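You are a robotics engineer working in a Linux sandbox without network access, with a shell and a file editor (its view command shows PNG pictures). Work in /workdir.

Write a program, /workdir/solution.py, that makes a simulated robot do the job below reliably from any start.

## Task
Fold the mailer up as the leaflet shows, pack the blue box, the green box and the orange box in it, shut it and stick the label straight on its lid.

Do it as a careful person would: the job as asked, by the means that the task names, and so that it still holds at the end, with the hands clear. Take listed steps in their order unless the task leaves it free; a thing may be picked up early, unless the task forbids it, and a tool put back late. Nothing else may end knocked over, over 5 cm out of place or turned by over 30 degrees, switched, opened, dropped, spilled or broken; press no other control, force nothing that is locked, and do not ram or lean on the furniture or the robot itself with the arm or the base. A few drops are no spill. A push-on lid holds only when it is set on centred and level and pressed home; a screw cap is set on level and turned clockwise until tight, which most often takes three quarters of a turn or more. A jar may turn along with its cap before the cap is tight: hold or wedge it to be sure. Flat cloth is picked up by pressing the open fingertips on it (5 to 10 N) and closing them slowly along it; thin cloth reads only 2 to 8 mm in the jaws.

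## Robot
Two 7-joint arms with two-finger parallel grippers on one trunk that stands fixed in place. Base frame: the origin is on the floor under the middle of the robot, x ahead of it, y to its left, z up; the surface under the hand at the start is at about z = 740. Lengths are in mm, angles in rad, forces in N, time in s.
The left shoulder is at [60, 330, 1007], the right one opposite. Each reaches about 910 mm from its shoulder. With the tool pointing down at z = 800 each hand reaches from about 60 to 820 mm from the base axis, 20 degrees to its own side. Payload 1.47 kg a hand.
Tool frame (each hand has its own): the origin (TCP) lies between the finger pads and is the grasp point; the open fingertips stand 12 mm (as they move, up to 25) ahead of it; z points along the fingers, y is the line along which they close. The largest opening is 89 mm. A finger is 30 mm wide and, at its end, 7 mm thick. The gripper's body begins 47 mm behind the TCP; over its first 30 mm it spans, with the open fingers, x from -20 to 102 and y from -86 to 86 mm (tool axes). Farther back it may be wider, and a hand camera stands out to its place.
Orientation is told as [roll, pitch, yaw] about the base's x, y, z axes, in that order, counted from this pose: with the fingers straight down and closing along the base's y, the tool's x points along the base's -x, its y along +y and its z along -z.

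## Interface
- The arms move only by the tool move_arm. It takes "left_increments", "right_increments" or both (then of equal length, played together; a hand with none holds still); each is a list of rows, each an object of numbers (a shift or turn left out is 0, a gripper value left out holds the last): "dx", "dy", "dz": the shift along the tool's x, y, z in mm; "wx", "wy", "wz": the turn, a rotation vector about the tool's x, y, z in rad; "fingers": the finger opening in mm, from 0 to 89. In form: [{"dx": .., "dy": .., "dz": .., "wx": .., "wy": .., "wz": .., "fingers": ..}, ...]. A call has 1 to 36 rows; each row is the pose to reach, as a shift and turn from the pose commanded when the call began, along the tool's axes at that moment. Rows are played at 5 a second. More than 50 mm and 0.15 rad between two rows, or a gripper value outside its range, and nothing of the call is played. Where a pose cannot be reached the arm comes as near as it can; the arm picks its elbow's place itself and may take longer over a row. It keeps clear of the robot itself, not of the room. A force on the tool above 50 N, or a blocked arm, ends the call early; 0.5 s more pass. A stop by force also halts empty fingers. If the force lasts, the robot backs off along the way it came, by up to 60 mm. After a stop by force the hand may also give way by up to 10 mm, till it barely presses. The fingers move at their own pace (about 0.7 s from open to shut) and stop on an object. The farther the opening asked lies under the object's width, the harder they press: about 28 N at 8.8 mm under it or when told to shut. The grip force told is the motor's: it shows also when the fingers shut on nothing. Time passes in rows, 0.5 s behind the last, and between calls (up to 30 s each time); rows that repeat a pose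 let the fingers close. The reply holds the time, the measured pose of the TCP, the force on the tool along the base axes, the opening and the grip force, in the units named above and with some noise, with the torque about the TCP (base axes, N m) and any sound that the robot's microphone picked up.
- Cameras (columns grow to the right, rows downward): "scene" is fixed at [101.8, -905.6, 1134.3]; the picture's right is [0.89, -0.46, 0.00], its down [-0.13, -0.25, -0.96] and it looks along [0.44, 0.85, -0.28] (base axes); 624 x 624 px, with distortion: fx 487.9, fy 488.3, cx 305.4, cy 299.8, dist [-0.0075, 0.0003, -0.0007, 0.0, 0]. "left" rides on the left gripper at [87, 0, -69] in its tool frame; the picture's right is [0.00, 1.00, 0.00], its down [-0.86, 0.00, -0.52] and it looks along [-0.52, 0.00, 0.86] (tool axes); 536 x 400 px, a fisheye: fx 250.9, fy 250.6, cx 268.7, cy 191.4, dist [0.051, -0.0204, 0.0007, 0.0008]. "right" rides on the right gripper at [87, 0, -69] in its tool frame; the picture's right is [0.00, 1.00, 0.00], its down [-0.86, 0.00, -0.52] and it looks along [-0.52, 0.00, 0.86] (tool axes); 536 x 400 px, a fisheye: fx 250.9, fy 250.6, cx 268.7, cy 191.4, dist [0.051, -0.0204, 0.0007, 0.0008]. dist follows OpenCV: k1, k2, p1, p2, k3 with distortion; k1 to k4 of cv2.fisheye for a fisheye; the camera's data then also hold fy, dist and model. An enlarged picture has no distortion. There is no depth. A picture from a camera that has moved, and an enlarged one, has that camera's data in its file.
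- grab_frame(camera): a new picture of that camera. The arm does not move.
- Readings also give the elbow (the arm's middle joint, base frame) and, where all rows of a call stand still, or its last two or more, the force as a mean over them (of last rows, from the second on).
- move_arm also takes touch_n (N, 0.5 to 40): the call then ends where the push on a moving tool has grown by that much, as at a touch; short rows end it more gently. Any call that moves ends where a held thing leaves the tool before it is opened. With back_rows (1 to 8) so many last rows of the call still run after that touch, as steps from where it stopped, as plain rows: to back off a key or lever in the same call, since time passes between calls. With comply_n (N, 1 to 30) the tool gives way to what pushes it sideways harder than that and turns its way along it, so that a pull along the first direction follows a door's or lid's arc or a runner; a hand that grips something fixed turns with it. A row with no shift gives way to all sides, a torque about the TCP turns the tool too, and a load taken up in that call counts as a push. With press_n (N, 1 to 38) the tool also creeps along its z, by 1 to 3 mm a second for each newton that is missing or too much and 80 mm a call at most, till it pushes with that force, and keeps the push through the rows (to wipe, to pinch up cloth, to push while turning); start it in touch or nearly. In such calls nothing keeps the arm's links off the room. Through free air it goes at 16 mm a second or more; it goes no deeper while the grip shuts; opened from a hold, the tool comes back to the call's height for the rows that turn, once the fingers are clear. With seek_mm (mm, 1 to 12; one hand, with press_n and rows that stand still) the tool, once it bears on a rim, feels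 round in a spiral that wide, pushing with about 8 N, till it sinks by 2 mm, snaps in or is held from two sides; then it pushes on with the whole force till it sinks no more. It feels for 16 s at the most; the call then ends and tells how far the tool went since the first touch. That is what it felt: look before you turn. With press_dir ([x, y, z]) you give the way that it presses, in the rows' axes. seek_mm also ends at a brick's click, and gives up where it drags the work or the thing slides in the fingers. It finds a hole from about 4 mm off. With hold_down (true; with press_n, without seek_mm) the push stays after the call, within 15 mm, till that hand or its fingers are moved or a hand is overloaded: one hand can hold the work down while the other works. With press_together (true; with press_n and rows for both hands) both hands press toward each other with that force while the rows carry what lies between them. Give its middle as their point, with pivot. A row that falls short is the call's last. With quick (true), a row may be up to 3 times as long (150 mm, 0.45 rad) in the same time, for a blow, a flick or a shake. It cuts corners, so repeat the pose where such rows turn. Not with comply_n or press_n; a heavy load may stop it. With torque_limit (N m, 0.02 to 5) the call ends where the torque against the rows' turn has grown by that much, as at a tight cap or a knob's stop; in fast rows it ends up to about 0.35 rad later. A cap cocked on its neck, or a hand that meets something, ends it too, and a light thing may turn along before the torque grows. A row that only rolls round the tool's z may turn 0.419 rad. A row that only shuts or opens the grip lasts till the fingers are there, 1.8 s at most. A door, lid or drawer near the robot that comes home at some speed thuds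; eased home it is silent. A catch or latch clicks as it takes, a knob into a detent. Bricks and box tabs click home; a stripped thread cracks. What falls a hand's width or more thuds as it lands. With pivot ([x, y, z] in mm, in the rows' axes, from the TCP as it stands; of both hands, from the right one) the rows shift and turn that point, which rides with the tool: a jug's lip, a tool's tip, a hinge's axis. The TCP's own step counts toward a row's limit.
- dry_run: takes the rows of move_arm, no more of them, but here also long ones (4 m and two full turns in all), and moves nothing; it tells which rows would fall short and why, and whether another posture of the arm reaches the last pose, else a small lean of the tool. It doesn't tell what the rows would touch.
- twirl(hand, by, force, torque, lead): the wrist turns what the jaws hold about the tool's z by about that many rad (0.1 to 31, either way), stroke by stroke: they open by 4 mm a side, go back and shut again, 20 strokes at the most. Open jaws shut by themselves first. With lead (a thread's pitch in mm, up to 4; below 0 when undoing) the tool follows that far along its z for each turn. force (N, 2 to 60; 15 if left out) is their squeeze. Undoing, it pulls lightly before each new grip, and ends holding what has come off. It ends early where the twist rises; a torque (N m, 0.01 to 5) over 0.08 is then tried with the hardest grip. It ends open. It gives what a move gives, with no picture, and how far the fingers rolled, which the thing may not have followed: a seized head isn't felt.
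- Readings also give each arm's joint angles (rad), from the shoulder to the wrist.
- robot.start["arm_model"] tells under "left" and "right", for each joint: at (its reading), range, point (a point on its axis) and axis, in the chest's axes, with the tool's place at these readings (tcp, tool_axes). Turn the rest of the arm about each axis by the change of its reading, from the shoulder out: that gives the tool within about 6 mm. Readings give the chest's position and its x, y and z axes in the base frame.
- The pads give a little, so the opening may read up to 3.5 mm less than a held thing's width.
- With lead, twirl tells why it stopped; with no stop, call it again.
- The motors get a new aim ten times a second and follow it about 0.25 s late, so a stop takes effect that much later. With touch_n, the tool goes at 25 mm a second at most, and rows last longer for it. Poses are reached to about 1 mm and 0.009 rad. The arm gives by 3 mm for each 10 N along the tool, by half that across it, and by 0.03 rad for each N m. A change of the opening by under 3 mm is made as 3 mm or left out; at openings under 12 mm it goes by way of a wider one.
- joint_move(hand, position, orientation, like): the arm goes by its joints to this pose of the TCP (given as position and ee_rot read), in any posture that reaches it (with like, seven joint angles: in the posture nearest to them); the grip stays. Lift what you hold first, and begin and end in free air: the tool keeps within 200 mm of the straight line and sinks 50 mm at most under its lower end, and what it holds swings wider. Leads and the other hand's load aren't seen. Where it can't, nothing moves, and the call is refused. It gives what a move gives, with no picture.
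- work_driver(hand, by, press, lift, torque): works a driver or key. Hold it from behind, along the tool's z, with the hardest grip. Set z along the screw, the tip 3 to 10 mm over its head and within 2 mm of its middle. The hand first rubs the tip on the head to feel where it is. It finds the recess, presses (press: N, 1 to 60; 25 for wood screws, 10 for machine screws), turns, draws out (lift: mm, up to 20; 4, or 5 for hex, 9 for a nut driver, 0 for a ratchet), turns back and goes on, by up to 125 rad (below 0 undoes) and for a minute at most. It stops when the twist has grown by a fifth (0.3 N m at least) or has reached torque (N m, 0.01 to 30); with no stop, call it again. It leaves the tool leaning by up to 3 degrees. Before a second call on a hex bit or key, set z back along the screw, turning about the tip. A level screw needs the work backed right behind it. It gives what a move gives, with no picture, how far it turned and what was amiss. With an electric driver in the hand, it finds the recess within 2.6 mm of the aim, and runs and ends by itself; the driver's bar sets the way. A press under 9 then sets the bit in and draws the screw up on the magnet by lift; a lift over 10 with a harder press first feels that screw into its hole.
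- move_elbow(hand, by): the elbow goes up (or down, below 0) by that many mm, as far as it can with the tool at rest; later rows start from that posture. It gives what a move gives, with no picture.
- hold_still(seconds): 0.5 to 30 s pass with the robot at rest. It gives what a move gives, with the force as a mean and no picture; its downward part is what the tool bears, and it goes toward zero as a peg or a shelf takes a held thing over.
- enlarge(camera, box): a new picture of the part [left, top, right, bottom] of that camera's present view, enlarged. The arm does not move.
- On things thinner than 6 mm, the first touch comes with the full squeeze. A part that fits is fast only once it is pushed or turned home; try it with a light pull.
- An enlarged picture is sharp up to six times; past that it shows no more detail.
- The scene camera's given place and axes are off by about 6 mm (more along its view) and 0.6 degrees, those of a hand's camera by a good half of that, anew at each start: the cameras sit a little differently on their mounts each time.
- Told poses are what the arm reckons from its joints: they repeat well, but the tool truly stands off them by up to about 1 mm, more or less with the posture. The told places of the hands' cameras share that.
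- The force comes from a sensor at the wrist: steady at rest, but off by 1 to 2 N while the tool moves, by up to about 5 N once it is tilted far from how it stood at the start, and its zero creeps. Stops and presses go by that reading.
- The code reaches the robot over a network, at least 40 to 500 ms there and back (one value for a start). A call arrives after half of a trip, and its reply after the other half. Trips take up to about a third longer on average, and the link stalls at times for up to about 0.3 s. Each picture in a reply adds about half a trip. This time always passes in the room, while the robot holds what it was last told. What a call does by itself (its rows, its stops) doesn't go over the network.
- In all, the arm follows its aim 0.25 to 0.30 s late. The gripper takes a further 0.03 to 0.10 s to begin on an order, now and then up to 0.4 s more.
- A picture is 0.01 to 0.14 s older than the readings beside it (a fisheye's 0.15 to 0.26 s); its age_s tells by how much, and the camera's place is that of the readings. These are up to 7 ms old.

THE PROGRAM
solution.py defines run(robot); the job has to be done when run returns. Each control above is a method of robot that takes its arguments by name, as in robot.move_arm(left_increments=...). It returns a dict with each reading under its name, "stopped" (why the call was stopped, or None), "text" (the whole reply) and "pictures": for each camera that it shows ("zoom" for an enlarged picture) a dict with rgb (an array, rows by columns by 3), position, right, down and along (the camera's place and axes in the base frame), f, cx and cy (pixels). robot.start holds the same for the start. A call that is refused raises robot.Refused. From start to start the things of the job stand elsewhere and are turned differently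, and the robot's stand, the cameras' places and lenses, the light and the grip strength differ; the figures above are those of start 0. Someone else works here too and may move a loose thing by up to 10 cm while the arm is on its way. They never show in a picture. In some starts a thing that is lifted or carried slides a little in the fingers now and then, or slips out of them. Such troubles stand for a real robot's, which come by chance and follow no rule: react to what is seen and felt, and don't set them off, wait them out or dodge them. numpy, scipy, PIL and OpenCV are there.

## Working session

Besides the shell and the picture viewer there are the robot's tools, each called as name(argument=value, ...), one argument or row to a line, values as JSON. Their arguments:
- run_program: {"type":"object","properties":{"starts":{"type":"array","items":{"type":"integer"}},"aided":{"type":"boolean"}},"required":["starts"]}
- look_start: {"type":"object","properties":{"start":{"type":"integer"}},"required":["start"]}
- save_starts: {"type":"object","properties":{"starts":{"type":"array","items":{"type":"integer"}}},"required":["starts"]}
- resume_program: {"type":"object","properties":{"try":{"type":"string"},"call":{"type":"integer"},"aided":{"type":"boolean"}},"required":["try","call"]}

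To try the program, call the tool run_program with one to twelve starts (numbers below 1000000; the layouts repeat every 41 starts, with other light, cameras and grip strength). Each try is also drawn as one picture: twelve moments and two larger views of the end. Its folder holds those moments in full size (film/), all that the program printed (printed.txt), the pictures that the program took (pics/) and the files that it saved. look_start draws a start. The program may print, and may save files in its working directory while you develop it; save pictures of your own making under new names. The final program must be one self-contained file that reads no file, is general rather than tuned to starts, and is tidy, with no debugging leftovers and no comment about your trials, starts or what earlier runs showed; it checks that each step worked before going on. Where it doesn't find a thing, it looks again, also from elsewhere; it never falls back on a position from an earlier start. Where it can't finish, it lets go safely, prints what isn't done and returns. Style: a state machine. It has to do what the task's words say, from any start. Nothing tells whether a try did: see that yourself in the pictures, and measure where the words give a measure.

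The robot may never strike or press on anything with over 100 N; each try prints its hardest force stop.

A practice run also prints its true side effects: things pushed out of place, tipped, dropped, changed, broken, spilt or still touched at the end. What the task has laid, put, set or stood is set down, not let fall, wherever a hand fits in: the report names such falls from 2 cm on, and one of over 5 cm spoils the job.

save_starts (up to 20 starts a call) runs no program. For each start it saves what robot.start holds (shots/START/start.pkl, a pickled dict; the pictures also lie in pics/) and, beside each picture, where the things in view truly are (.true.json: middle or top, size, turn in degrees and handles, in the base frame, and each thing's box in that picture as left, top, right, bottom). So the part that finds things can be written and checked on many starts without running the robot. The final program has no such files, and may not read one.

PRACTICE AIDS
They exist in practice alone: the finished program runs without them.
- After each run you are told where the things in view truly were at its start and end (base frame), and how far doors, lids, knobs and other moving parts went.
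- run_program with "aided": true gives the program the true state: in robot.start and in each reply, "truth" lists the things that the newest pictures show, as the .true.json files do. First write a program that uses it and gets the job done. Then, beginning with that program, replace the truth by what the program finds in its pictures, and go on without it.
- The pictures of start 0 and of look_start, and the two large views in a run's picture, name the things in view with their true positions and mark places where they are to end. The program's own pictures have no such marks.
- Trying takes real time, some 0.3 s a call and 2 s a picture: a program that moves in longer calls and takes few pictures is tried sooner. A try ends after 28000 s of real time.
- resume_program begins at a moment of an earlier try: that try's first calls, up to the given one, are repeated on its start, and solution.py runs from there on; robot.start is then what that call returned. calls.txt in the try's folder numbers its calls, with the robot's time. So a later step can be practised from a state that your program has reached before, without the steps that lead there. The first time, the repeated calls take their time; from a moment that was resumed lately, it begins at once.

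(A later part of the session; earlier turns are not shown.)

run_program(
  starts=[1025,1026,1027,1028,1029,1030,1031,1032,1033,1034,1035,1036],
  aided=true,
)

```text
start 1025: the program ran to its end; ended at 1375 s after 660 calls; force stops 0; side effects: none; picture: runs/072_start1025/film.png
truly, at the start (base frame, mm): mailer middle [548.0, 49.0, 741.0], turned -75.0 degrees; blue box middle [349.0, 196.0, 748.0], turned -137.0 degrees; mailer inside top [551.0, 50.0, 743.0], turned -75.0 degrees; green box middle [393.0, 336.0, 748.0], turned 143.0 degrees; orange box middle [633.0, 289.0, 748.0], turned -100.0 degrees; label middle [330.0, -302.0, 800.0], turned -73.0 degrees; mailer left inner wall middle [493.0, 248.0, 741.0], turned to -0.0 degrees (shut 90.0, open 0.0); mailer right front ear middle [495.0, -82.0, 741.0], turned to -0.0 degrees (shut 90.0, open 0.0); mailer front wall middle [464.0, 26.0, 741.0], turned to 0.0 degrees (shut 90.0, open 0.0); mailer left wall top middle [503.0, 211.0, 741.0], turned to -0.0 degrees (shut 90.0, open 0.0); mailer right outer wall middle [582.0, -75.0, 741.0], turned to -0.0 degrees (shut 90.0, open 0.0); mailer right wall top middle [592.0, -113.0, 741.0], turned to -0.0 degrees (shut 90.0, open 0.0); mailer left outer wall middle [514.0, 174.0, 741.0], turned to -0.0 degrees (shut 90.0, open 0.0); mailer right inner wall middle [602.0, -149.0, 741.0], turned to -0.0 degrees (shut 90.0, open 0.0); mailer left front ear middle [435.0, 135.0, 741.0], turned to -0.0 degrees (shut 90.0, open 0.0); mailer left back ear middle [600.0, 180.0, 741.0], turned to 0.0 degrees (shut 90.0, open 0.0)
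truly, at the end (base frame, mm): mailer middle [459.0, 30.0, 741.0], turned -90.0 degrees; label middle [457.0, 11.0, 812.0], turned -91.0 degrees; label feeder middle [376.0, -288.0, 775.0], turned -73.0 degrees; mailer left wall top middle [459.0, 121.0, 813.0], turned to 86.7 degrees (shut 90.0, open 0.0)
truly, parts that move: mailer left inner wall turns from 90 (shut) to 0 (open) degrees: -0 at the start, -0 to 109.9 on the way, 92.7 at the end; mailer right front ear turns from 90 (shut) to 0 (open) degrees: -0 at the start, -8.5 to 161.1 on the way, 89.5 at the end; mailer front wall turns from 90 (shut) to 0 (open) degrees: 0 at the start, 0 to 139.2 on the way, 89.3 at the end; mailer left wall top turns from 90 (shut) to 0 (open) degrees: -0 at the start, -0 to 89.5 on the way, 86.7 at the end; mailer right outer wall turns from 90 (shut) to 0 (open) degrees: -0 at the start, -0 to 90.4 on the way, 89.6 at the end; mailer right wall top turns from 90 (shut) to 0 (open) degrees: -0 at the start, -0 to 88.5 on the way, 88.4 at the end; mailer left outer wall turns from 90 (shut) to 0 (open) degrees: -0 at the start, -0 to 90.2 on the way, 89.6 at the end; mailer right inner wall turns from 90 (shut) to 0 (open) degrees: -0 at the start, -0 to 110.3 on the way, 91 at the end

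start 1026: the program ran to its end; ended at 1362 s after 666 calls; force stops 0; side effects: none; picture: runs/072_start1026/film.png
truly, at the start (base frame, mm): mailer middle [494.0, -115.0, 741.0], turned -33.0 degrees; blue box middle [450.0, 351.0, 748.0], turned 19.0 degrees; mailer inside top [496.0, -112.0, 743.0], turned -33.0 degrees; green box middle [568.0, 275.0, 748.0], turned 18.0 degrees; orange box middle [408.0, 198.0, 748.0], turned -169.0 degrees; label middle [446.0, -440.0, 800.0], turned -70.0 degrees; mailer left lid wing middle [496.0, 87.0, 741.0], turned to 0.0 degrees (shut 90.0, open 0.0); mailer front wall middle [447.0, -188.0, 741.0], turned to 0.0 degrees (shut 90.0, open 0.0); mailer left back ear middle [445.0, 18.0, 741.0], turned to 0.0 degrees (shut 90.0, open 0.0); mailer left front ear middle [353.0, -126.0, 741.0], turned to -0.0 degrees (shut 90.0, open 0.0); mailer right front ear middle [543.0, -248.0, 741.0], turned to -0.0 degrees (shut 90.0, open 0.0); mailer left inner wall middle [321.0, -4.0, 741.0], turned to -0.0 degrees (shut 90.0, open 0.0); mailer left outer wall middle [386.0, -46.0, 741.0], turned to -0.0 degrees (shut 90.0, open 0.0); mailer lid middle [587.0, 30.0, 741.0], turned to -0.0 degrees (shut 90.0, open 0.0); mailer left wall top middle [353.0, -25.0, 741.0], turned to -0.0 degrees (shut 90.0, open 0.0); mailer tuck flap middle [631.0, 98.0, 741.0], turned to -0.0 degrees (shut 90.0, open 0.0)
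truly, at the end (base frame, mm): mailer middle [457.0, 32.0, 741.0], turned -90.0 degrees; label middle [457.0, 12.0, 812.0], turned -91.0 degrees; label feeder middle [491.0, -423.0, 775.0], turned -70.0 degrees; mailer left wall top middle [457.0, 122.0, 813.0], turned to 90.3 degrees (shut 90.0, open 0.0)
truly, parts that move: mailer left lid wing turns from 90 (shut) to 0 (open) degrees: 0 at the start, 0 to 167.8 on the way, 94.4 at the end; mailer front wall turns from 90 (shut) to 0 (open) degrees: 0 at the start, 0 to 139.5 on the way, 89.3 at the end; mailer left back ear turns from 90 (shut) to 0 (open) degrees: 0 at the start, 0 to 166 on the way, 89.5 at the end; mailer left front ear turns from 90 (shut) to 0 (open) degrees: -0 at the start, -9.1 to 157.6 on the way, 89.5 at the end; mailer right front ear turns from 90 (shut) to 0 (open) degrees: -0 at the start, -9.1 to 162.8 on the way, 89.5 at the end; mailer left inner wall turns from 90 (shut) to 0 (open) degrees: -0 at the start, -0 to 109.5 on the way, 89.1 at the end; mailer left outer wall turns from 90 (shut) to 0 (open) degrees: -0 at the start, -0 to 90.3 on the way, 89.6 at the end; mailer lid turns from 90 (shut) to 0 (open) degrees: -0 at the start, -4.4 to 91.5 on the way, 91.5 at the end

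start 1027: the program ran to its end; ended at 1361 s after 676 calls; force stops 0; side effects: none; picture: runs/072_start1027/film.png
truly, at the start (base frame, mm): mailer middle [397.0, 21.0, 741.0], turned -94.0 degrees; blue box middle [381.0, 447.0, 748.0], turned 178.0 degrees; mailer inside top [401.0, 21.0, 743.0], turned -94.0 degrees; green box middle [332.0, 324.0, 748.0], turned 17.0 degrees; orange box middle [476.0, 325.0, 748.0], turned 42.0 degrees; label middle [483.0, -233.0, 800.0], turned -122.0 degrees; mailer right back ear middle [474.0, -98.0, 741.0], turned to 0.0 degrees (shut 90.0, open 0.0); mailer right outer wall middle [388.0, -108.0, 741.0], turned to -0.0 degrees (shut 90.0, open 0.0); mailer back wall middle [484.0, 15.0, 741.0], turned to -0.0 degrees (shut 90.0, open 0.0); mailer right lid wing middle [560.0, -99.0, 741.0], turned to 0.0 degrees (shut 90.0, open 0.0); mailer right wall top middle [385.0, -147.0, 741.0], turned to -0.0 degrees (shut 90.0, open 0.0); mailer lid middle [569.0, 9.0, 741.0], turned to -0.0 degrees (shut 90.0, open 0.0); mailer right inner wall middle [382.0, -184.0, 741.0], turned to -0.0 degrees (shut 90.0, open 0.0); mailer right front ear middle [303.0, -86.0, 741.0], turned to -0.0 degrees (shut 90.0, open 0.0); label feeder middle [524.0, -259.0, 775.0], turned -122.0 degrees; mailer front wall middle [310.0, 27.0, 741.0], turned to 0.0 degrees (shut 90.0, open 0.0)
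truly, at the end (base frame, mm): mailer middle [457.0, 27.0, 741.0], turned -90.0 degrees; label middle [459.0, 6.0, 812.0], turned -91.0 degrees; label feeder middle [524.0, -259.0, 775.0], turned -122.0 degrees; mailer left wall top middle [457.0, 118.0, 813.0], turned to 86.2 degrees (shut 90.0, open 0.0)
truly, parts that move: mailer right back ear turns from 90 (shut) to 0 (open) degrees: 0 at the start, 0 to 166.8 on the way, 89.5 at the end; mailer right outer wall turns from 90 (shut) to 0 (open) degrees: -0 at the start, -0 to 90.4 on the way, 89.6 at the end; mailer back wall turns from 90 (shut) to 0 (open) degrees: -0 at the start, -0.1 to 91.1 on the way, 91.1 at the end; mailer right lid wing turns from 90 (shut) to 0 (open) degrees: 0 at the start, 0 to 167.2 on the way, 94.5 at the end; mailer right wall top turns from 90 (shut) to 0 (open) degrees: -0 at the start, -0.1 to 87.2 on the way, 84.7 at the end; mailer lid turns from 90 (shut) to 0 (open) degrees: -0 at the start, -4.7 to 91.5 on the way, 91.5 at the end; mailer right inner wall turns from 90 (shut) to 0 (open) degrees: -0 at the start, -0 to 110.1 on the way, 94.7 at the end; mailer right front ear turns from 90 (shut) to 0 (open) degrees: -0 at the start, -8.9 to 160.2 on the way, 89.5 at the end

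start 1028: the program ran to its end; ended at 1574 s after 862 calls; force stops 1, the hardest at 50 N; side effects: sp label is still touched; picture: runs/072_start1028/film.png
truly, at the start (base frame, mm): mailer middle [378.0, -86.0, 741.0], turned -112.0 degrees; blue box middle [590.0, 234.0, 748.0], turned -171.0 degrees; mailer inside top [382.0, -88.0, 743.0], turned -112.0 degrees; green box middle [375.0, 220.0, 748.0], turned -152.0 degrees; orange box middle [395.0, 314.0, 748.0], turned 23.0 degrees; label middle [566.0, -366.0, 800.0], turned -68.0 degrees; mailer right lid wing middle [497.0, -250.0, 741.0], turned to 0.0 degrees (shut 90.0, open 0.0); mailer tuck flap middle [614.0, -181.0, 741.0], turned to -0.0 degrees (shut 90.0, open 0.0); mailer lid middle [538.0, -150.0, 741.0], turned to -0.0 degrees (shut 90.0, open 0.0); label feeder middle [611.0, -347.0, 775.0], turned -68.0 degrees; mailer right back ear middle [415.0, -223.0, 741.0], turned to 0.0 degrees (shut 90.0, open 0.0); mailer back wall middle [459.0, -119.0, 741.0], turned to -0.0 degrees (shut 90.0, open 0.0); mailer left lid wing middle [578.0, -50.0, 741.0], turned to 0.0 degrees (shut 90.0, open 0.0); mailer left back ear middle [500.0, -13.0, 741.0], turned to 0.0 degrees (shut 90.0, open 0.0); mailer right outer wall middle [330.0, -206.0, 741.0], turned to -0.0 degrees (shut 90.0, open 0.0); mailer right wall top middle [316.0, -242.0, 741.0], turned to -0.0 degrees (shut 90.0, open 0.0)
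truly, at the end (base frame, mm): mailer middle [459.0, 31.0, 741.0], turned -90.0 degrees; label middle [405.0, 17.0, 1015.0], turned -90.0 degrees; mailer lid middle [459.0, 31.0, 810.0], turned to 91.5 degrees (shut 90.0, open 0.0); mailer right wall top middle [458.0, -59.0, 812.0], turned to 92.4 degrees (shut 90.0, open 0.0); mailer left wall top middle [459.0, 122.0, 813.0], turned to 86.8 degrees (shut 90.0, open 0.0); mailer front wall middle [407.0, 32.0, 777.0], turned to 89.3 degrees (shut 90.0, open 0.0); mailer tuck flap middle [410.0, 32.0, 776.0], turned to 88.1 degrees (shut 90.0, open 0.0); mailer right lid wing middle [461.0, -49.0, 784.0], turned to 94.5 degrees (shut 90.0, open 0.0); mailer right front ear middle [429.0, -59.0, 776.0], turned to 89.5 degrees (shut 90.0, open 0.0); mailer right inner wall middle [458.0, -55.0, 778.0], turned to 87.0 degrees (shut 90.0, open 0.0); mailer right outer wall middle [458.0, -62.0, 777.0], turned to 89.6 degrees (shut 90.0, open 0.0); mailer left lid wing middle [462.0, 111.0, 784.0], turned to 94.5 degrees (shut 90.0, open 0.0); mailer left front ear middle [430.0, 122.0, 776.0], turned to 89.5 degrees (shut 90.0, open 0.0); mailer left inner wall middle [459.0, 118.0, 778.0], turned to 92.6 degrees (shut 90.0, open 0.0); mailer back wall middle [510.0, 31.0, 777.0], turned to 91.1 degrees (shut 90.0, open 0.0); mailer left outer wall middle [459.0, 125.0, 777.0], turned to 89.6 degrees (shut 90.0, open 0.0)
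truly, parts that move: mailer right lid wing turns from 90 (shut) to 0 (open) degrees: 0 at the start, 0 to 166.6 on the way, 94.5 at the end; mailer tuck flap turns from 90 (shut) to 0 (open) degrees: -0 at the start, -35.7 to 117.6 on the way, 88.1 at the end; mailer lid turns from 90 (shut) to 0 (open) degrees: -0 at the start, -4.8 to 91.5 on the way, 91.5 at the end; mailer right back ear turns from 90 (shut) to 0 (open) degrees: 0 at the start, 0 to 168.9 on the way, 89.9 at the end; mailer back wall turns from 90 (shut) to 0 (open) degrees: -0 at the start, -0.1 to 91.1 on the way, 91.1 at the end; mailer left lid wing turns from 90 (shut) to 0 (open) degrees: 0 at the start, 0 to 167.4 on the way, 94.5 at the end; mailer left back ear turns from 90 (shut) to 0 (open) degrees: 0 at the start, 0 to 165.7 on the way, 89.5 at the end; mailer right outer wall turns from 90 (shut) to 0 (open) degrees: -0 at the start, -0 to 90.4 on the way, 89.6 at the end
Trying to fold the right back ear: the arm was stopped: stopped in row 2 (left hand): the force on the tool passed its limit at 50 N (the readings are from after the stop); the commanded pose is now the measured one.
Trying to pack the boxes: the blue box has slipped from the fingers.
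Trying to stick the label on: the arm cannot reach.
Trying to stick the label on: the arm cannot reach.
Trying to stick the label on: the arm cannot reach.
Trying to stick the label on: the arm cannot reach.
Trying to stick the label on: the arm cannot reach.
Not done: stick the label on, inspect the label.

start 1029: the program ran to its end; ended at 1448 s after 737 calls; force stops 0; side effects: none; picture: runs/072_start1029/film.png
truly, at the start (base frame, mm): mailer middle [456.0, 66.0, 741.0], turned -86.0 degrees; blue box middle [428.0, 402.0, 748.0], turned -52.0 degrees; mailer inside top [460.0, 66.0, 743.0], turned -86.0 degrees; green box middle [547.0, 429.0, 748.0], turned 31.0 degrees; orange box middle [612.0, 286.0, 748.0], turned -41.0 degrees; label middle [445.0, -289.0, 800.0], turned -123.0 degrees; mailer left inner wall middle [442.0, 271.0, 741.0], turned to -0.0 degrees (shut 90.0, open 0.0); mailer left wall top middle [444.0, 233.0, 741.0], turned to -0.0 degrees (shut 90.0, open 0.0); mailer right front ear middle [378.0, -53.0, 741.0], turned to -0.0 degrees (shut 90.0, open 0.0); mailer left outer wall middle [447.0, 194.0, 741.0], turned to -0.0 degrees (shut 90.0, open 0.0); mailer right outer wall middle [464.0, -63.0, 741.0], turned to -0.0 degrees (shut 90.0, open 0.0); mailer front wall middle [369.0, 60.0, 741.0], turned to 0.0 degrees (shut 90.0, open 0.0); mailer right wall top middle [467.0, -102.0, 741.0], turned to -0.0 degrees (shut 90.0, open 0.0); mailer left front ear middle [363.0, 172.0, 741.0], turned to -0.0 degrees (shut 90.0, open 0.0); mailer left back ear middle [533.0, 184.0, 741.0], turned to 0.0 degrees (shut 90.0, open 0.0); mailer right inner wall middle [470.0, -140.0, 741.0], turned to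 -0.0 degrees (shut 90.0, open 0.0)
truly, at the end (base frame, mm): mailer middle [370.0, 33.0, 741.0], turned -96.0 degrees; orange box middle [373.0, 33.0, 751.0], turned 174.0 degrees; label middle [370.0, 13.0, 821.0], turned -97.0 degrees; label feeder middle [486.0, -315.0, 775.0], turned -123.0 degrees; mailer left wall top middle [380.0, 122.0, 813.0], turned to 87.2 degrees (shut 90.0, open 0.0); mailer left lid wing middle [377.0, 113.0, 793.0], turned to 94.3 degrees (shut 90.0, open 0.0); mailer left front ear middle [351.0, 126.0, 776.0], turned to 89.5 degrees (shut 90.0, open 0.0); mailer left outer wall middle [381.0, 126.0, 777.0], turned to 89.6 degrees (shut 90.0, open 0.0); mailer left inner wall middle [380.0, 119.0, 778.0], turned to 92.2 degrees (shut 90.0, open 0.0)
truly, parts that move: mailer left inner wall turns from 90 (shut) to 0 (open) degrees: -0 at the start, -0 to 108.9 on the way, 92.2 at the end; mailer left wall top turns from 90 (shut) to 0 (open) degrees: -0 at the start, -0 to 91.4 on the way, 87.2 at the end; mailer right front ear turns from 90 (shut) to 0 (open) degrees: -0 at the start, -9.1 to 160 on the way, 89.5 at the end; mailer left outer wall turns from 90 (shut) to 0 (open) degrees: -0 at the start, -0 to 90.3 on the way, 89.6 at the end; mailer right outer wall turns from 90 (shut) to 0 (open) degrees: -0 at the start, -0 to 90.4 on the way, 89.6 at the end; mailer front wall turns from 90 (shut) to 0 (open) degrees: 0 at the start, 0 to 139.5 on the way, 89.3 at the end; mailer right wall top turns from 90 (shut) to 0 (open) degrees: -0 at the start, -0 to 87.5 on the way, 83.8 at the end; mailer left front ear turns from 90 (shut) to 0 (open) degrees: -0 at the start, -9.1 to 158.6 on the way, 89.5 at the end
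Trying to pack the boxes: the blue box has slipped from the fingers.
Trying to pack the boxes: the green box has slipped from the fingers.

start 1030: the program ran to its end; ended at 1478 s after 701 calls; force stops 0; side effects: none; picture: runs/072_start1030/film.png
truly, at the start (base frame, mm): mailer middle [449.0, -124.0, 742.0], turned 123.0 degrees; blue box middle [398.0, 158.0, 748.0], turned 171.0 degrees; mailer inside top [445.0, -126.0, 743.0], turned 123.0 degrees; green box middle [636.0, 221.0, 748.0], turned -16.0 degrees; orange box middle [622.0, 297.0, 748.0], turned -177.0 degrees; label middle [476.0, -427.0, 800.0], turned -60.0 degrees; mailer left back ear middle [438.0, -265.0, 742.0], turned to 0.0 degrees (shut 90.0, open 0.0); mailer right front ear middle [459.0, 17.0, 742.0], turned to -0.0 degrees (shut 90.0, open 0.0); mailer back wall middle [376.0, -171.0, 742.0], turned to -0.0 degrees (shut 90.0, open 0.0); mailer left outer wall middle [519.0, -232.0, 742.0], turned to 0.1 degrees (shut 90.0, open 0.0); mailer right inner wall middle [337.0, 49.0, 742.0], turned to -0.0 degrees (shut 90.0, open 0.0); mailer left lid wing middle [364.0, -308.0, 742.0], turned to -0.0 degrees (shut 90.0, open 0.0); mailer right wall top middle [357.0, 17.0, 742.0], turned to -0.0 degrees (shut 90.0, open 0.0); mailer left wall top middle [540.0, -264.0, 742.0], turned to -0.0 degrees (shut 90.0, open 0.0); mailer lid middle [304.0, -218.0, 742.0], turned to 0.0 degrees (shut 90.0, open 0.0); mailer right outer wall middle [378.0, -16.0, 742.0], turned to 0.0 degrees (shut 90.0, open 0.0)
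truly, at the end (base frame, mm): mailer middle [460.0, 30.0, 741.0], turned -91.0 degrees; label middle [460.0, 9.0, 812.0], turned -92.0 degrees; label feeder middle [519.0, -403.0, 775.0], turned -60.0 degrees; mailer left wall top middle [461.0, 120.0, 813.0], turned to 88.2 degrees (shut 90.0, open 0.0)
truly, parts that move: mailer left back ear turns from 90 (shut) to 0 (open) degrees: 0 at the start, 0 to 168.1 on the way, 89.5 at the end; mailer right front ear turns from 90 (shut) to 0 (open) degrees: -0 at the start, -5.2 to 162.9 on the way, 89.5 at the end; mailer back wall turns from 90 (shut) to 0 (open) degrees: -0 at the start, -0.1 to 91.1 on the way, 91.1 at the end; mailer left outer wall turns from 90 (shut) to 0 (open) degrees: 0.1 at the start, 0 to 90.3 on the way, 89.6 at the end; mailer right inner wall turns from 90 (shut) to 0 (open) degrees: -0 at the start, -0 to 110.2 on the way, 96.5 at the end; mailer left lid wing turns from 90 (shut) to 0 (open) degrees: -0 at the start, -0 to 168.1 on the way, 93.9 at the end; mailer right wall top turns from 90 (shut) to 0 (open) degrees: -0 at the start, -0 to 82.9 on the way, 82.9 at the end; mailer left wall top turns from 90 (shut) to 0 (open) degrees: -0 at the start, -0.1 to 91.7 on the way, 88.2 at the end
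Trying to pack the boxes: the blue box has slipped from the fingers.

start 1031: the program ran to its end; ended at 1408 s after 665 calls; force stops 0; side effects: none; picture: runs/072_start1031/film.png
truly, at the start (base frame, mm): mailer middle [423.0, -71.0, 741.0], turned -83.0 degrees; blue box middle [543.0, 157.0, 748.0], turned 137.0 degrees; mailer inside top [427.0, -71.0, 743.0], turned -83.0 degrees; green box middle [502.0, 334.0, 748.0], turned 44.0 degrees; orange box middle [321.0, 227.0, 748.0], turned 80.0 degrees; label middle [359.0, -365.0, 800.0], turned -116.0 degrees; mailer left inner wall middle [398.0, 133.0, 741.0], turned to -0.0 degrees (shut 90.0, open 0.0); mailer left wall top middle [403.0, 95.0, 741.0], turned to -0.0 degrees (shut 90.0, open 0.0); mailer left back ear middle [495.0, 51.0, 741.0], turned to 0.0 degrees (shut 90.0, open 0.0); mailer left outer wall middle [408.0, 57.0, 741.0], turned to -0.0 degrees (shut 90.0, open 0.0); mailer right outer wall middle [439.0, -200.0, 741.0], turned to -0.0 degrees (shut 90.0, open 0.0); mailer left lid wing middle [581.0, 57.0, 741.0], turned to 0.0 degrees (shut 90.0, open 0.0); mailer right back ear middle [522.0, -173.0, 741.0], turned to 0.0 degrees (shut 90.0, open 0.0); mailer right wall top middle [443.0, -238.0, 741.0], turned to -0.0 degrees (shut 90.0, open 0.0); mailer right front ear middle [352.0, -194.0, 741.0], turned to -0.0 degrees (shut 90.0, open 0.0); mailer back wall middle [510.0, -61.0, 741.0], turned to -0.0 degrees (shut 90.0, open 0.0)
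truly, at the end (base frame, mm): mailer middle [457.0, 28.0, 741.0], turned -90.0 degrees; label middle [457.0, 8.0, 812.0], turned -91.0 degrees; label feeder middle [403.0, -386.0, 775.0], turned -116.0 degrees; mailer left wall top middle [457.0, 118.0, 813.0], turned to 88.4 degrees (shut 90.0, open 0.0)
truly, parts that move: mailer left inner wall turns from 90 (shut) to 0 (open) degrees: -0 at the start, -0 to 109.3 on the way, 91 at the end; mailer left wall top turns from 90 (shut) to 0 (open) degrees: -0 at the start, -0 to 91.6 on the way, 88.4 at the end; mailer left back ear turns from 90 (shut) to 0 (open) degrees: 0 at the start, 0 to 165.6 on the way, 89.5 at the end; mailer left outer wall turns from 90 (shut) to 0 (open) degrees: -0 at the start, -0 to 90.3 on the way, 89.6 at the end; mailer right outer wall turns from 90 (shut) to 0 (open) degrees: -0 at the start, -0 to 90.4 on the way, 89.7 at the end; mailer left lid wing turns from 90 (shut) to 0 (open) degrees: 0 at the start, 0 to 165.8 on the way, 93.6 at the end; mailer right back ear turns from 90 (shut) to 0 (open) degrees: 0 at the start, 0 to 167.5 on the way, 89.5 at the end; mailer right wall top turns from 90 (shut) to 0 (open) degrees: -0 at the start, -0 to 84.8 on the way, 82.1 at the end

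start 1032: the program ran to its end; ended at 1648 s after 695 calls; force stops 0; side effects: none; picture: runs/072_start1032/film.png
truly, at the start (base frame, mm): mailer middle [430.0, 51.0, 741.0], turned 165.0 degrees; blue box middle [561.0, 340.0, 748.0], turned 50.0 degrees; mailer inside top [429.0, 47.0, 743.0], turned 165.0 degrees; green box middle [400.0, 296.0, 748.0], turned -100.0 degrees; orange box middle [299.0, 283.0, 748.0], turned -79.0 degrees; label middle [525.0, -218.0, 800.0], turned -110.0 degrees; mailer back wall middle [407.0, -33.0, 741.0], turned to -0.0 degrees (shut 90.0, open 0.0); mailer left back ear middle [517.0, -60.0, 741.0], turned to 0.0 degrees (shut 90.0, open 0.0); mailer left outer wall middle [554.0, 19.0, 741.0], turned to -0.0 degrees (shut 90.0, open 0.0); mailer lid middle [386.0, -116.0, 741.0], turned to -0.0 degrees (shut 90.0, open 0.0); mailer left lid wing middle [491.0, -142.0, 741.0], turned to 0.0 degrees (shut 90.0, open 0.0); mailer left wall top middle [592.0, 9.0, 741.0], turned to -0.0 degrees (shut 90.0, open 0.0); mailer front wall middle [452.0, 135.0, 741.0], turned to 0.0 degrees (shut 90.0, open 0.0); mailer left front ear middle [560.0, 105.0, 741.0], turned to -0.0 degrees (shut 90.0, open 0.0); mailer right back ear middle [299.0, -3.0, 741.0], turned to 0.0 degrees (shut 90.0, open 0.0); mailer left inner wall middle [629.0, -1.0, 741.0], turned to -0.0 degrees (shut 90.0, open 0.0)
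truly, at the end (base frame, mm): mailer middle [461.0, 26.0, 741.0], turned -90.0 degrees; label middle [461.0, 5.0, 812.0], turned -92.0 degrees; mailer left wall top middle [461.0, 116.0, 813.0], turned to 88.4 degrees (shut 90.0, open 0.0); label feeder middle [570.0, -235.0, 775.0], turned -110.0 degrees
truly, parts that move: mailer back wall turns from 90 (shut) to 0 (open) degrees: -0 at the start, -0.1 to 91.1 on the way, 91.1 at the end; mailer left back ear turns from 90 (shut) to 0 (open) degrees: 0 at the start, 0 to 166.8 on the way, 89.5 at the end; mailer left outer wall turns from 90 (shut) to 0 (open) degrees: -0 at the start, -0 to 90.4 on the way, 89.6 at the end; mailer lid turns from 90 (shut) to 0 (open) degrees: -0 at the start, -4.4 to 91.5 on the way, 91.5 at the end; mailer left lid wing turns from 90 (shut) to 0 (open) degrees: 0 at the start, 0 to 167.7 on the way, 95.5 at the end; mailer left wall top turns from 90 (shut) to 0 (open) degrees: -0 at the start, -0 to 92.3 on the way, 88.4 at the end; mailer front wall turns from 90 (shut) to 0 (open) degrees: 0 at the start, 0 to 138.9 on the way, 89.3 at the end; mailer left front ear turns from 90 (shut) to 0 (open) degrees: -0 at the start, -7.9 to 159.9 on the way, 89.5 at the end
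Trying to pack the boxes: the green box has slipped from the fingers.

start 1033: the program ran to its end; ended at 1600 s after 662 calls; force stops 0; side effects: none; picture: runs/072_start1033/film.png
truly, at the start (base frame, mm): mailer middle [334.0, -147.0, 741.0], turned -108.0 degrees; blue box middle [331.0, 158.0, 748.0], turned 38.0 degrees; mailer inside top [337.0, -148.0, 743.0], turned -108.0 degrees; green box middle [454.0, 163.0, 748.0], turned 168.0 degrees; orange box middle [554.0, 38.0, 748.0], turned 145.0 degrees; label middle [493.0, -439.0, 800.0], turned -75.0 degrees; mailer left inner wall middle [397.0, 49.0, 741.0], turned to -0.0 degrees (shut 90.0, open 0.0); mailer left wall top middle [385.0, 13.0, 741.0], turned to -0.0 degrees (shut 90.0, open 0.0); mailer left outer wall middle [373.0, -24.0, 741.0], turned to -0.0 degrees (shut 90.0, open 0.0); mailer right back ear middle [380.0, -280.0, 741.0], turned to 0.0 degrees (shut 90.0, open 0.0); mailer right lid wing middle [464.0, -302.0, 741.0], turned to 0.0 degrees (shut 90.0, open 0.0); mailer back wall middle [416.0, -173.0, 741.0], turned to -0.0 degrees (shut 90.0, open 0.0); mailer left back ear middle [449.0, -66.0, 741.0], turned to 0.0 degrees (shut 90.0, open 0.0); mailer lid middle [498.0, -200.0, 741.0], turned to -0.0 degrees (shut 90.0, open 0.0); mailer right outer wall middle [294.0, -269.0, 741.0], turned to -0.0 degrees (shut 90.0, open 0.0); mailer left front ear middle [287.0, -13.0, 741.0], turned to -0.0 degrees (shut 90.0, open 0.0)
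truly, at the end (base frame, mm): mailer middle [461.0, 25.0, 741.0], turned -90.0 degrees; label middle [461.0, 3.0, 812.0], turned -92.0 degrees; label feeder middle [540.0, -427.0, 775.0], turned -75.0 degrees; mailer left wall top middle [461.0, 115.0, 813.0], turned to 88.4 degrees (shut 90.0, open 0.0)
truly, parts that move: mailer left inner wall turns from 90 (shut) to 0 (open) degrees: -0 at the start, -0 to 109.7 on the way, 91 at the end; mailer left wall top turns from 90 (shut) to 0 (open) degrees: -0 at the start, -0 to 91.7 on the way, 88.4 at the end; mailer left outer wall turns from 90 (shut) to 0 (open) degrees: -0 at the start, -0 to 90.3 on the way, 89.6 at the end; mailer right back ear turns from 90 (shut) to 0 (open) degrees: 0 at the start, 0 to 166.4 on the way, 89.5 at the end; mailer right lid wing turns from 90 (shut) to 0 (open) degrees: 0 at the start, 0 to 167.4 on the way, 95.3 at the end; mailer back wall turns from 90 (shut) to 0 (open) degrees: -0 at the start, -0.1 to 91.1 on the way, 91.1 at the end; mailer left back ear turns from 90 (shut) to 0 (open) degrees: 0 at the start, 0 to 165.3 on the way, 89.5 at the end; mailer lid turns from 90 (shut) to 0 (open) degrees: -0 at the start, -4.4 to 91.5 on the way, 91.5 at the end

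start 1034: the program ran to its end; ended at 1606 s after 675 calls; force stops 0; side effects: none; picture: runs/072_start1034/film.png
truly, at the start (base frame, mm): mailer middle [439.0, -26.0, 741.0], turned -113.0 degrees; blue box middle [356.0, 183.0, 748.0], turned -140.0 degrees; mailer inside top [443.0, -27.0, 743.0], turned -113.0 degrees; green box middle [515.0, 335.0, 748.0], turned 142.0 degrees; orange box middle [618.0, 203.0, 748.0], turned 63.0 degrees; label middle [600.0, -429.0, 800.0], turned -125.0 degrees; mailer right back ear middle [474.0, -163.0, 741.0], turned to 0.0 degrees (shut 90.0, open 0.0); mailer right outer wall middle [389.0, -144.0, 741.0], turned to -0.0 degrees (shut 90.0, open 0.0); mailer right wall top middle [374.0, -180.0, 741.0], turned to -0.0 degrees (shut 90.0, open 0.0); mailer back wall middle [520.0, -60.0, 741.0], turned to -0.0 degrees (shut 90.0, open 0.0); mailer right inner wall middle [359.0, -215.0, 741.0], turned to -0.0 degrees (shut 90.0, open 0.0); mailer left inner wall middle [520.0, 164.0, 741.0], turned to -0.0 degrees (shut 90.0, open 0.0); mailer right lid wing middle [555.0, -192.0, 741.0], turned to 0.0 degrees (shut 90.0, open 0.0); mailer left wall top middle [505.0, 129.0, 741.0], turned to -0.0 degrees (shut 90.0, open 0.0); mailer right front ear middle [317.0, -96.0, 741.0], turned to -0.0 degrees (shut 90.0, open 0.0); mailer left front ear middle [405.0, 112.0, 741.0], turned to -0.0 degrees (shut 90.0, open 0.0)
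truly, at the end (base frame, mm): mailer middle [457.0, 27.0, 741.0], turned -91.0 degrees; label middle [456.0, 8.0, 812.0], turned -92.0 degrees; label feeder middle [640.0, -457.0, 775.0], turned -125.0 degrees; mailer left wall top middle [458.0, 117.0, 813.0], turned to 87.1 degrees (shut 90.0, open 0.0)
truly, parts that move: mailer right back ear turns from 90 (shut) to 0 (open) degrees: 0 at the start, 0 to 166.5 on the way, 89.5 at the end; mailer right outer wall turns from 90 (shut) to 0 (open) degrees: -0 at the start, -0 to 90.4 on the way, 89.6 at the end; mailer right wall top turns from 90 (shut) to 0 (open) degrees: -0 at the start, -0 to 89.1 on the way, 86.7 at the end; mailer back wall turns from 90 (shut) to 0 (open) degrees: -0 at the start, -0.1 to 91.1 on the way, 91.1 at the end; mailer right inner wall turns from 90 (shut) to 0 (open) degrees: -0 at the start, -0 to 110.3 on the way, 92.7 at the end; mailer left inner wall turns from 90 (shut) to 0 (open) degrees: -0 at the start, -0 to 109.8 on the way, 92.3 at the end; mailer right lid wing turns from 90 (shut) to 0 (open) degrees: 0 at the start, 0 to 168.6 on the way, 96.1 at the end; mailer left wall top turns from 90 (shut) to 0 (open) degrees: -0 at the start, -0 to 89.8 on the way, 87.1 at the end

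start 1035: the program ran to its end; ended at 1418 s after 664 calls; force stops 0; side effects: none; picture: runs/072_start1035/film.png
truly, at the start (base frame, mm): mailer middle [642.0, 75.0, 741.0], turned 108.0 degrees; blue box middle [419.0, 326.0, 748.0], turned 165.0 degrees; mailer inside top [639.0, 74.0, 743.0], turned 108.0 degrees; green box middle [641.0, 370.0, 748.0], turned 149.0 degrees; orange box middle [459.0, 226.0, 748.0], turned -106.0 degrees; label middle [436.0, -304.0, 800.0], turned -122.0 degrees; mailer left lid wing middle [512.0, -80.0, 741.0], turned to 0.0 degrees (shut 90.0, open 0.0); mailer tuck flap middle [401.0, -3.0, 741.0], turned to -0.0 degrees (shut 90.0, open 0.0); mailer lid middle [478.0, 22.0, 741.0], turned to -0.0 degrees (shut 90.0, open 0.0); mailer left back ear middle [596.0, -58.0, 741.0], turned to 0.0 degrees (shut 90.0, open 0.0); mailer back wall middle [560.0, 49.0, 741.0], turned to -0.0 degrees (shut 90.0, open 0.0); mailer right inner wall middle [579.0, 271.0, 741.0], turned to -0.0 degrees (shut 90.0, open 0.0); mailer right lid wing middle [446.0, 125.0, 741.0], turned to 0.0 degrees (shut 90.0, open 0.0); mailer right wall top middle [591.0, 235.0, 741.0], turned to -0.0 degrees (shut 90.0, open 0.0); mailer left outer wall middle [682.0, -47.0, 741.0], turned to -0.0 degrees (shut 90.0, open 0.0); mailer right back ear middle [526.0, 156.0, 741.0], turned to 0.0 degrees (shut 90.0, open 0.0)
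truly, at the end (base frame, mm): mailer middle [459.0, 28.0, 741.0], turned -90.0 degrees; label middle [460.0, 8.0, 812.0], turned -91.0 degrees; label feeder middle [478.0, -330.0, 775.0], turned -122.0 degrees; mailer left wall top middle [459.0, 118.0, 813.0], turned to 88.4 degrees (shut 90.0, open 0.0)
truly, parts that move: mailer left lid wing turns from 90 (shut) to 0 (open) degrees: 0 at the start, 0 to 166 on the way, 94.2 at the end; mailer tuck flap turns from 90 (shut) to 0 (open) degrees: -0 at the start, -35.5 to 115.8 on the way, 88.1 at the end; mailer lid turns from 90 (shut) to 0 (open) degrees: -0 at the start, -4.7 to 91.5 on the way, 91.5 at the end; mailer left back ear turns from 90 (shut) to 0 (open) degrees: 0 at the start, 0 to 168.2 on the way, 89.5 at the end; mailer back wall turns from 90 (shut) to 0 (open) degrees: -0 at the start, -0.1 to 91.1 on the way, 91.1 at the end; mailer right inner wall turns from 90 (shut) to 0 (open) degrees: -0 at the start, -0 to 110.5 on the way, 99.7 at the end; mailer right lid wing turns from 90 (shut) to 0 (open) degrees: 0 at the start, 0 to 166.8 on the way, 94.3 at the end; mailer right wall top turns from 90 (shut) to 0 (open) degrees: -0 at the start, -0 to 83.2 on the way, 79.7 at the end

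start 1036: the program ran to its end; ended at 1395 s after 667 calls; force stops 0; side effects: none; picture: runs/072_start1036/film.png
truly, at the start (base frame, mm): mailer middle [508.0, -95.0, 741.0], turned 7.0 degrees; blue box middle [458.0, 331.0, 748.0], turned 53.0 degrees; mailer inside top [507.0, -91.0, 743.0], turned 7.0 degrees; green box middle [637.0, 228.0, 748.0], turned 162.0 degrees; orange box middle [336.0, 358.0, 748.0], turned -50.0 degrees; label middle [434.0, -390.0, 800.0], turned -90.0 degrees; mailer left outer wall middle [380.0, -112.0, 741.0], turned to -0.0 degrees (shut 90.0, open 0.0); mailer left wall top middle [342.0, -117.0, 741.0], turned to -0.0 degrees (shut 90.0, open 0.0); mailer left inner wall middle [304.0, -122.0, 741.0], turned to -0.0 degrees (shut 90.0, open 0.0); mailer left back ear middle [385.0, -25.0, 741.0], turned to 0.0 degrees (shut 90.0, open 0.0); mailer left front ear middle [407.0, -195.0, 741.0], turned to -0.0 degrees (shut 90.0, open 0.0); mailer tuck flap middle [475.0, 157.0, 741.0], turned to -0.0 degrees (shut 90.0, open 0.0); mailer back wall middle [497.0, -9.0, 741.0], turned to -0.0 degrees (shut 90.0, open 0.0); mailer front wall middle [519.0, -181.0, 741.0], turned to 0.0 degrees (shut 90.0, open 0.0); mailer left lid wing middle [378.0, 61.0, 741.0], turned to 0.0 degrees (shut 90.0, open 0.0); mailer lid middle [486.0, 76.0, 741.0], turned to -0.0 degrees (shut 90.0, open 0.0)
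truly, at the end (base frame, mm): mailer middle [459.0, 29.0, 741.0], turned -90.0 degrees; label middle [458.0, 8.0, 812.0], turned -92.0 degrees; label feeder middle [482.0, -390.0, 775.0], turned -90.0 degrees; mailer left wall top middle [460.0, 119.0, 813.0], turned to 89.3 degrees (shut 90.0, open 0.0)
truly, parts that move: mailer left outer wall turns from 90 (shut) to 0 (open) degrees: -0 at the start, -0 to 90.3 on the way, 89.6 at the end; mailer left wall top turns from 90 (shut) to 0 (open) degrees: -0 at the start, -0 to 92.6 on the way, 89.3 at the end; mailer left inner wall turns from 90 (shut) to 0 (open) degrees: -0 at the start, -0 to 109.5 on the way, 90.1 at the end; mailer left back ear turns from 90 (shut) to 0 (open) degrees: 0 at the start, 0 to 166 on the way, 89.5 at the end; mailer left front ear turns from 90 (shut) to 0 (open) degrees: -0 at the start, -7.2 to 159.5 on the way, 89.5 at the end; mailer tuck flap turns from 90 (shut) to 0 (open) degrees: -0 at the start, -35.4 to 115.9 on the way, 88.1 at the end; mailer back wall turns from 90 (shut) to 0 (open) degrees: -0 at the start, -0.1 to 91.1 on the way, 91.1 at the end; mailer front wall turns from 90 (shut) to 0 (open) degrees: 0 at the start, 0 to 138.6 on the way, 89.3 at the end
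```

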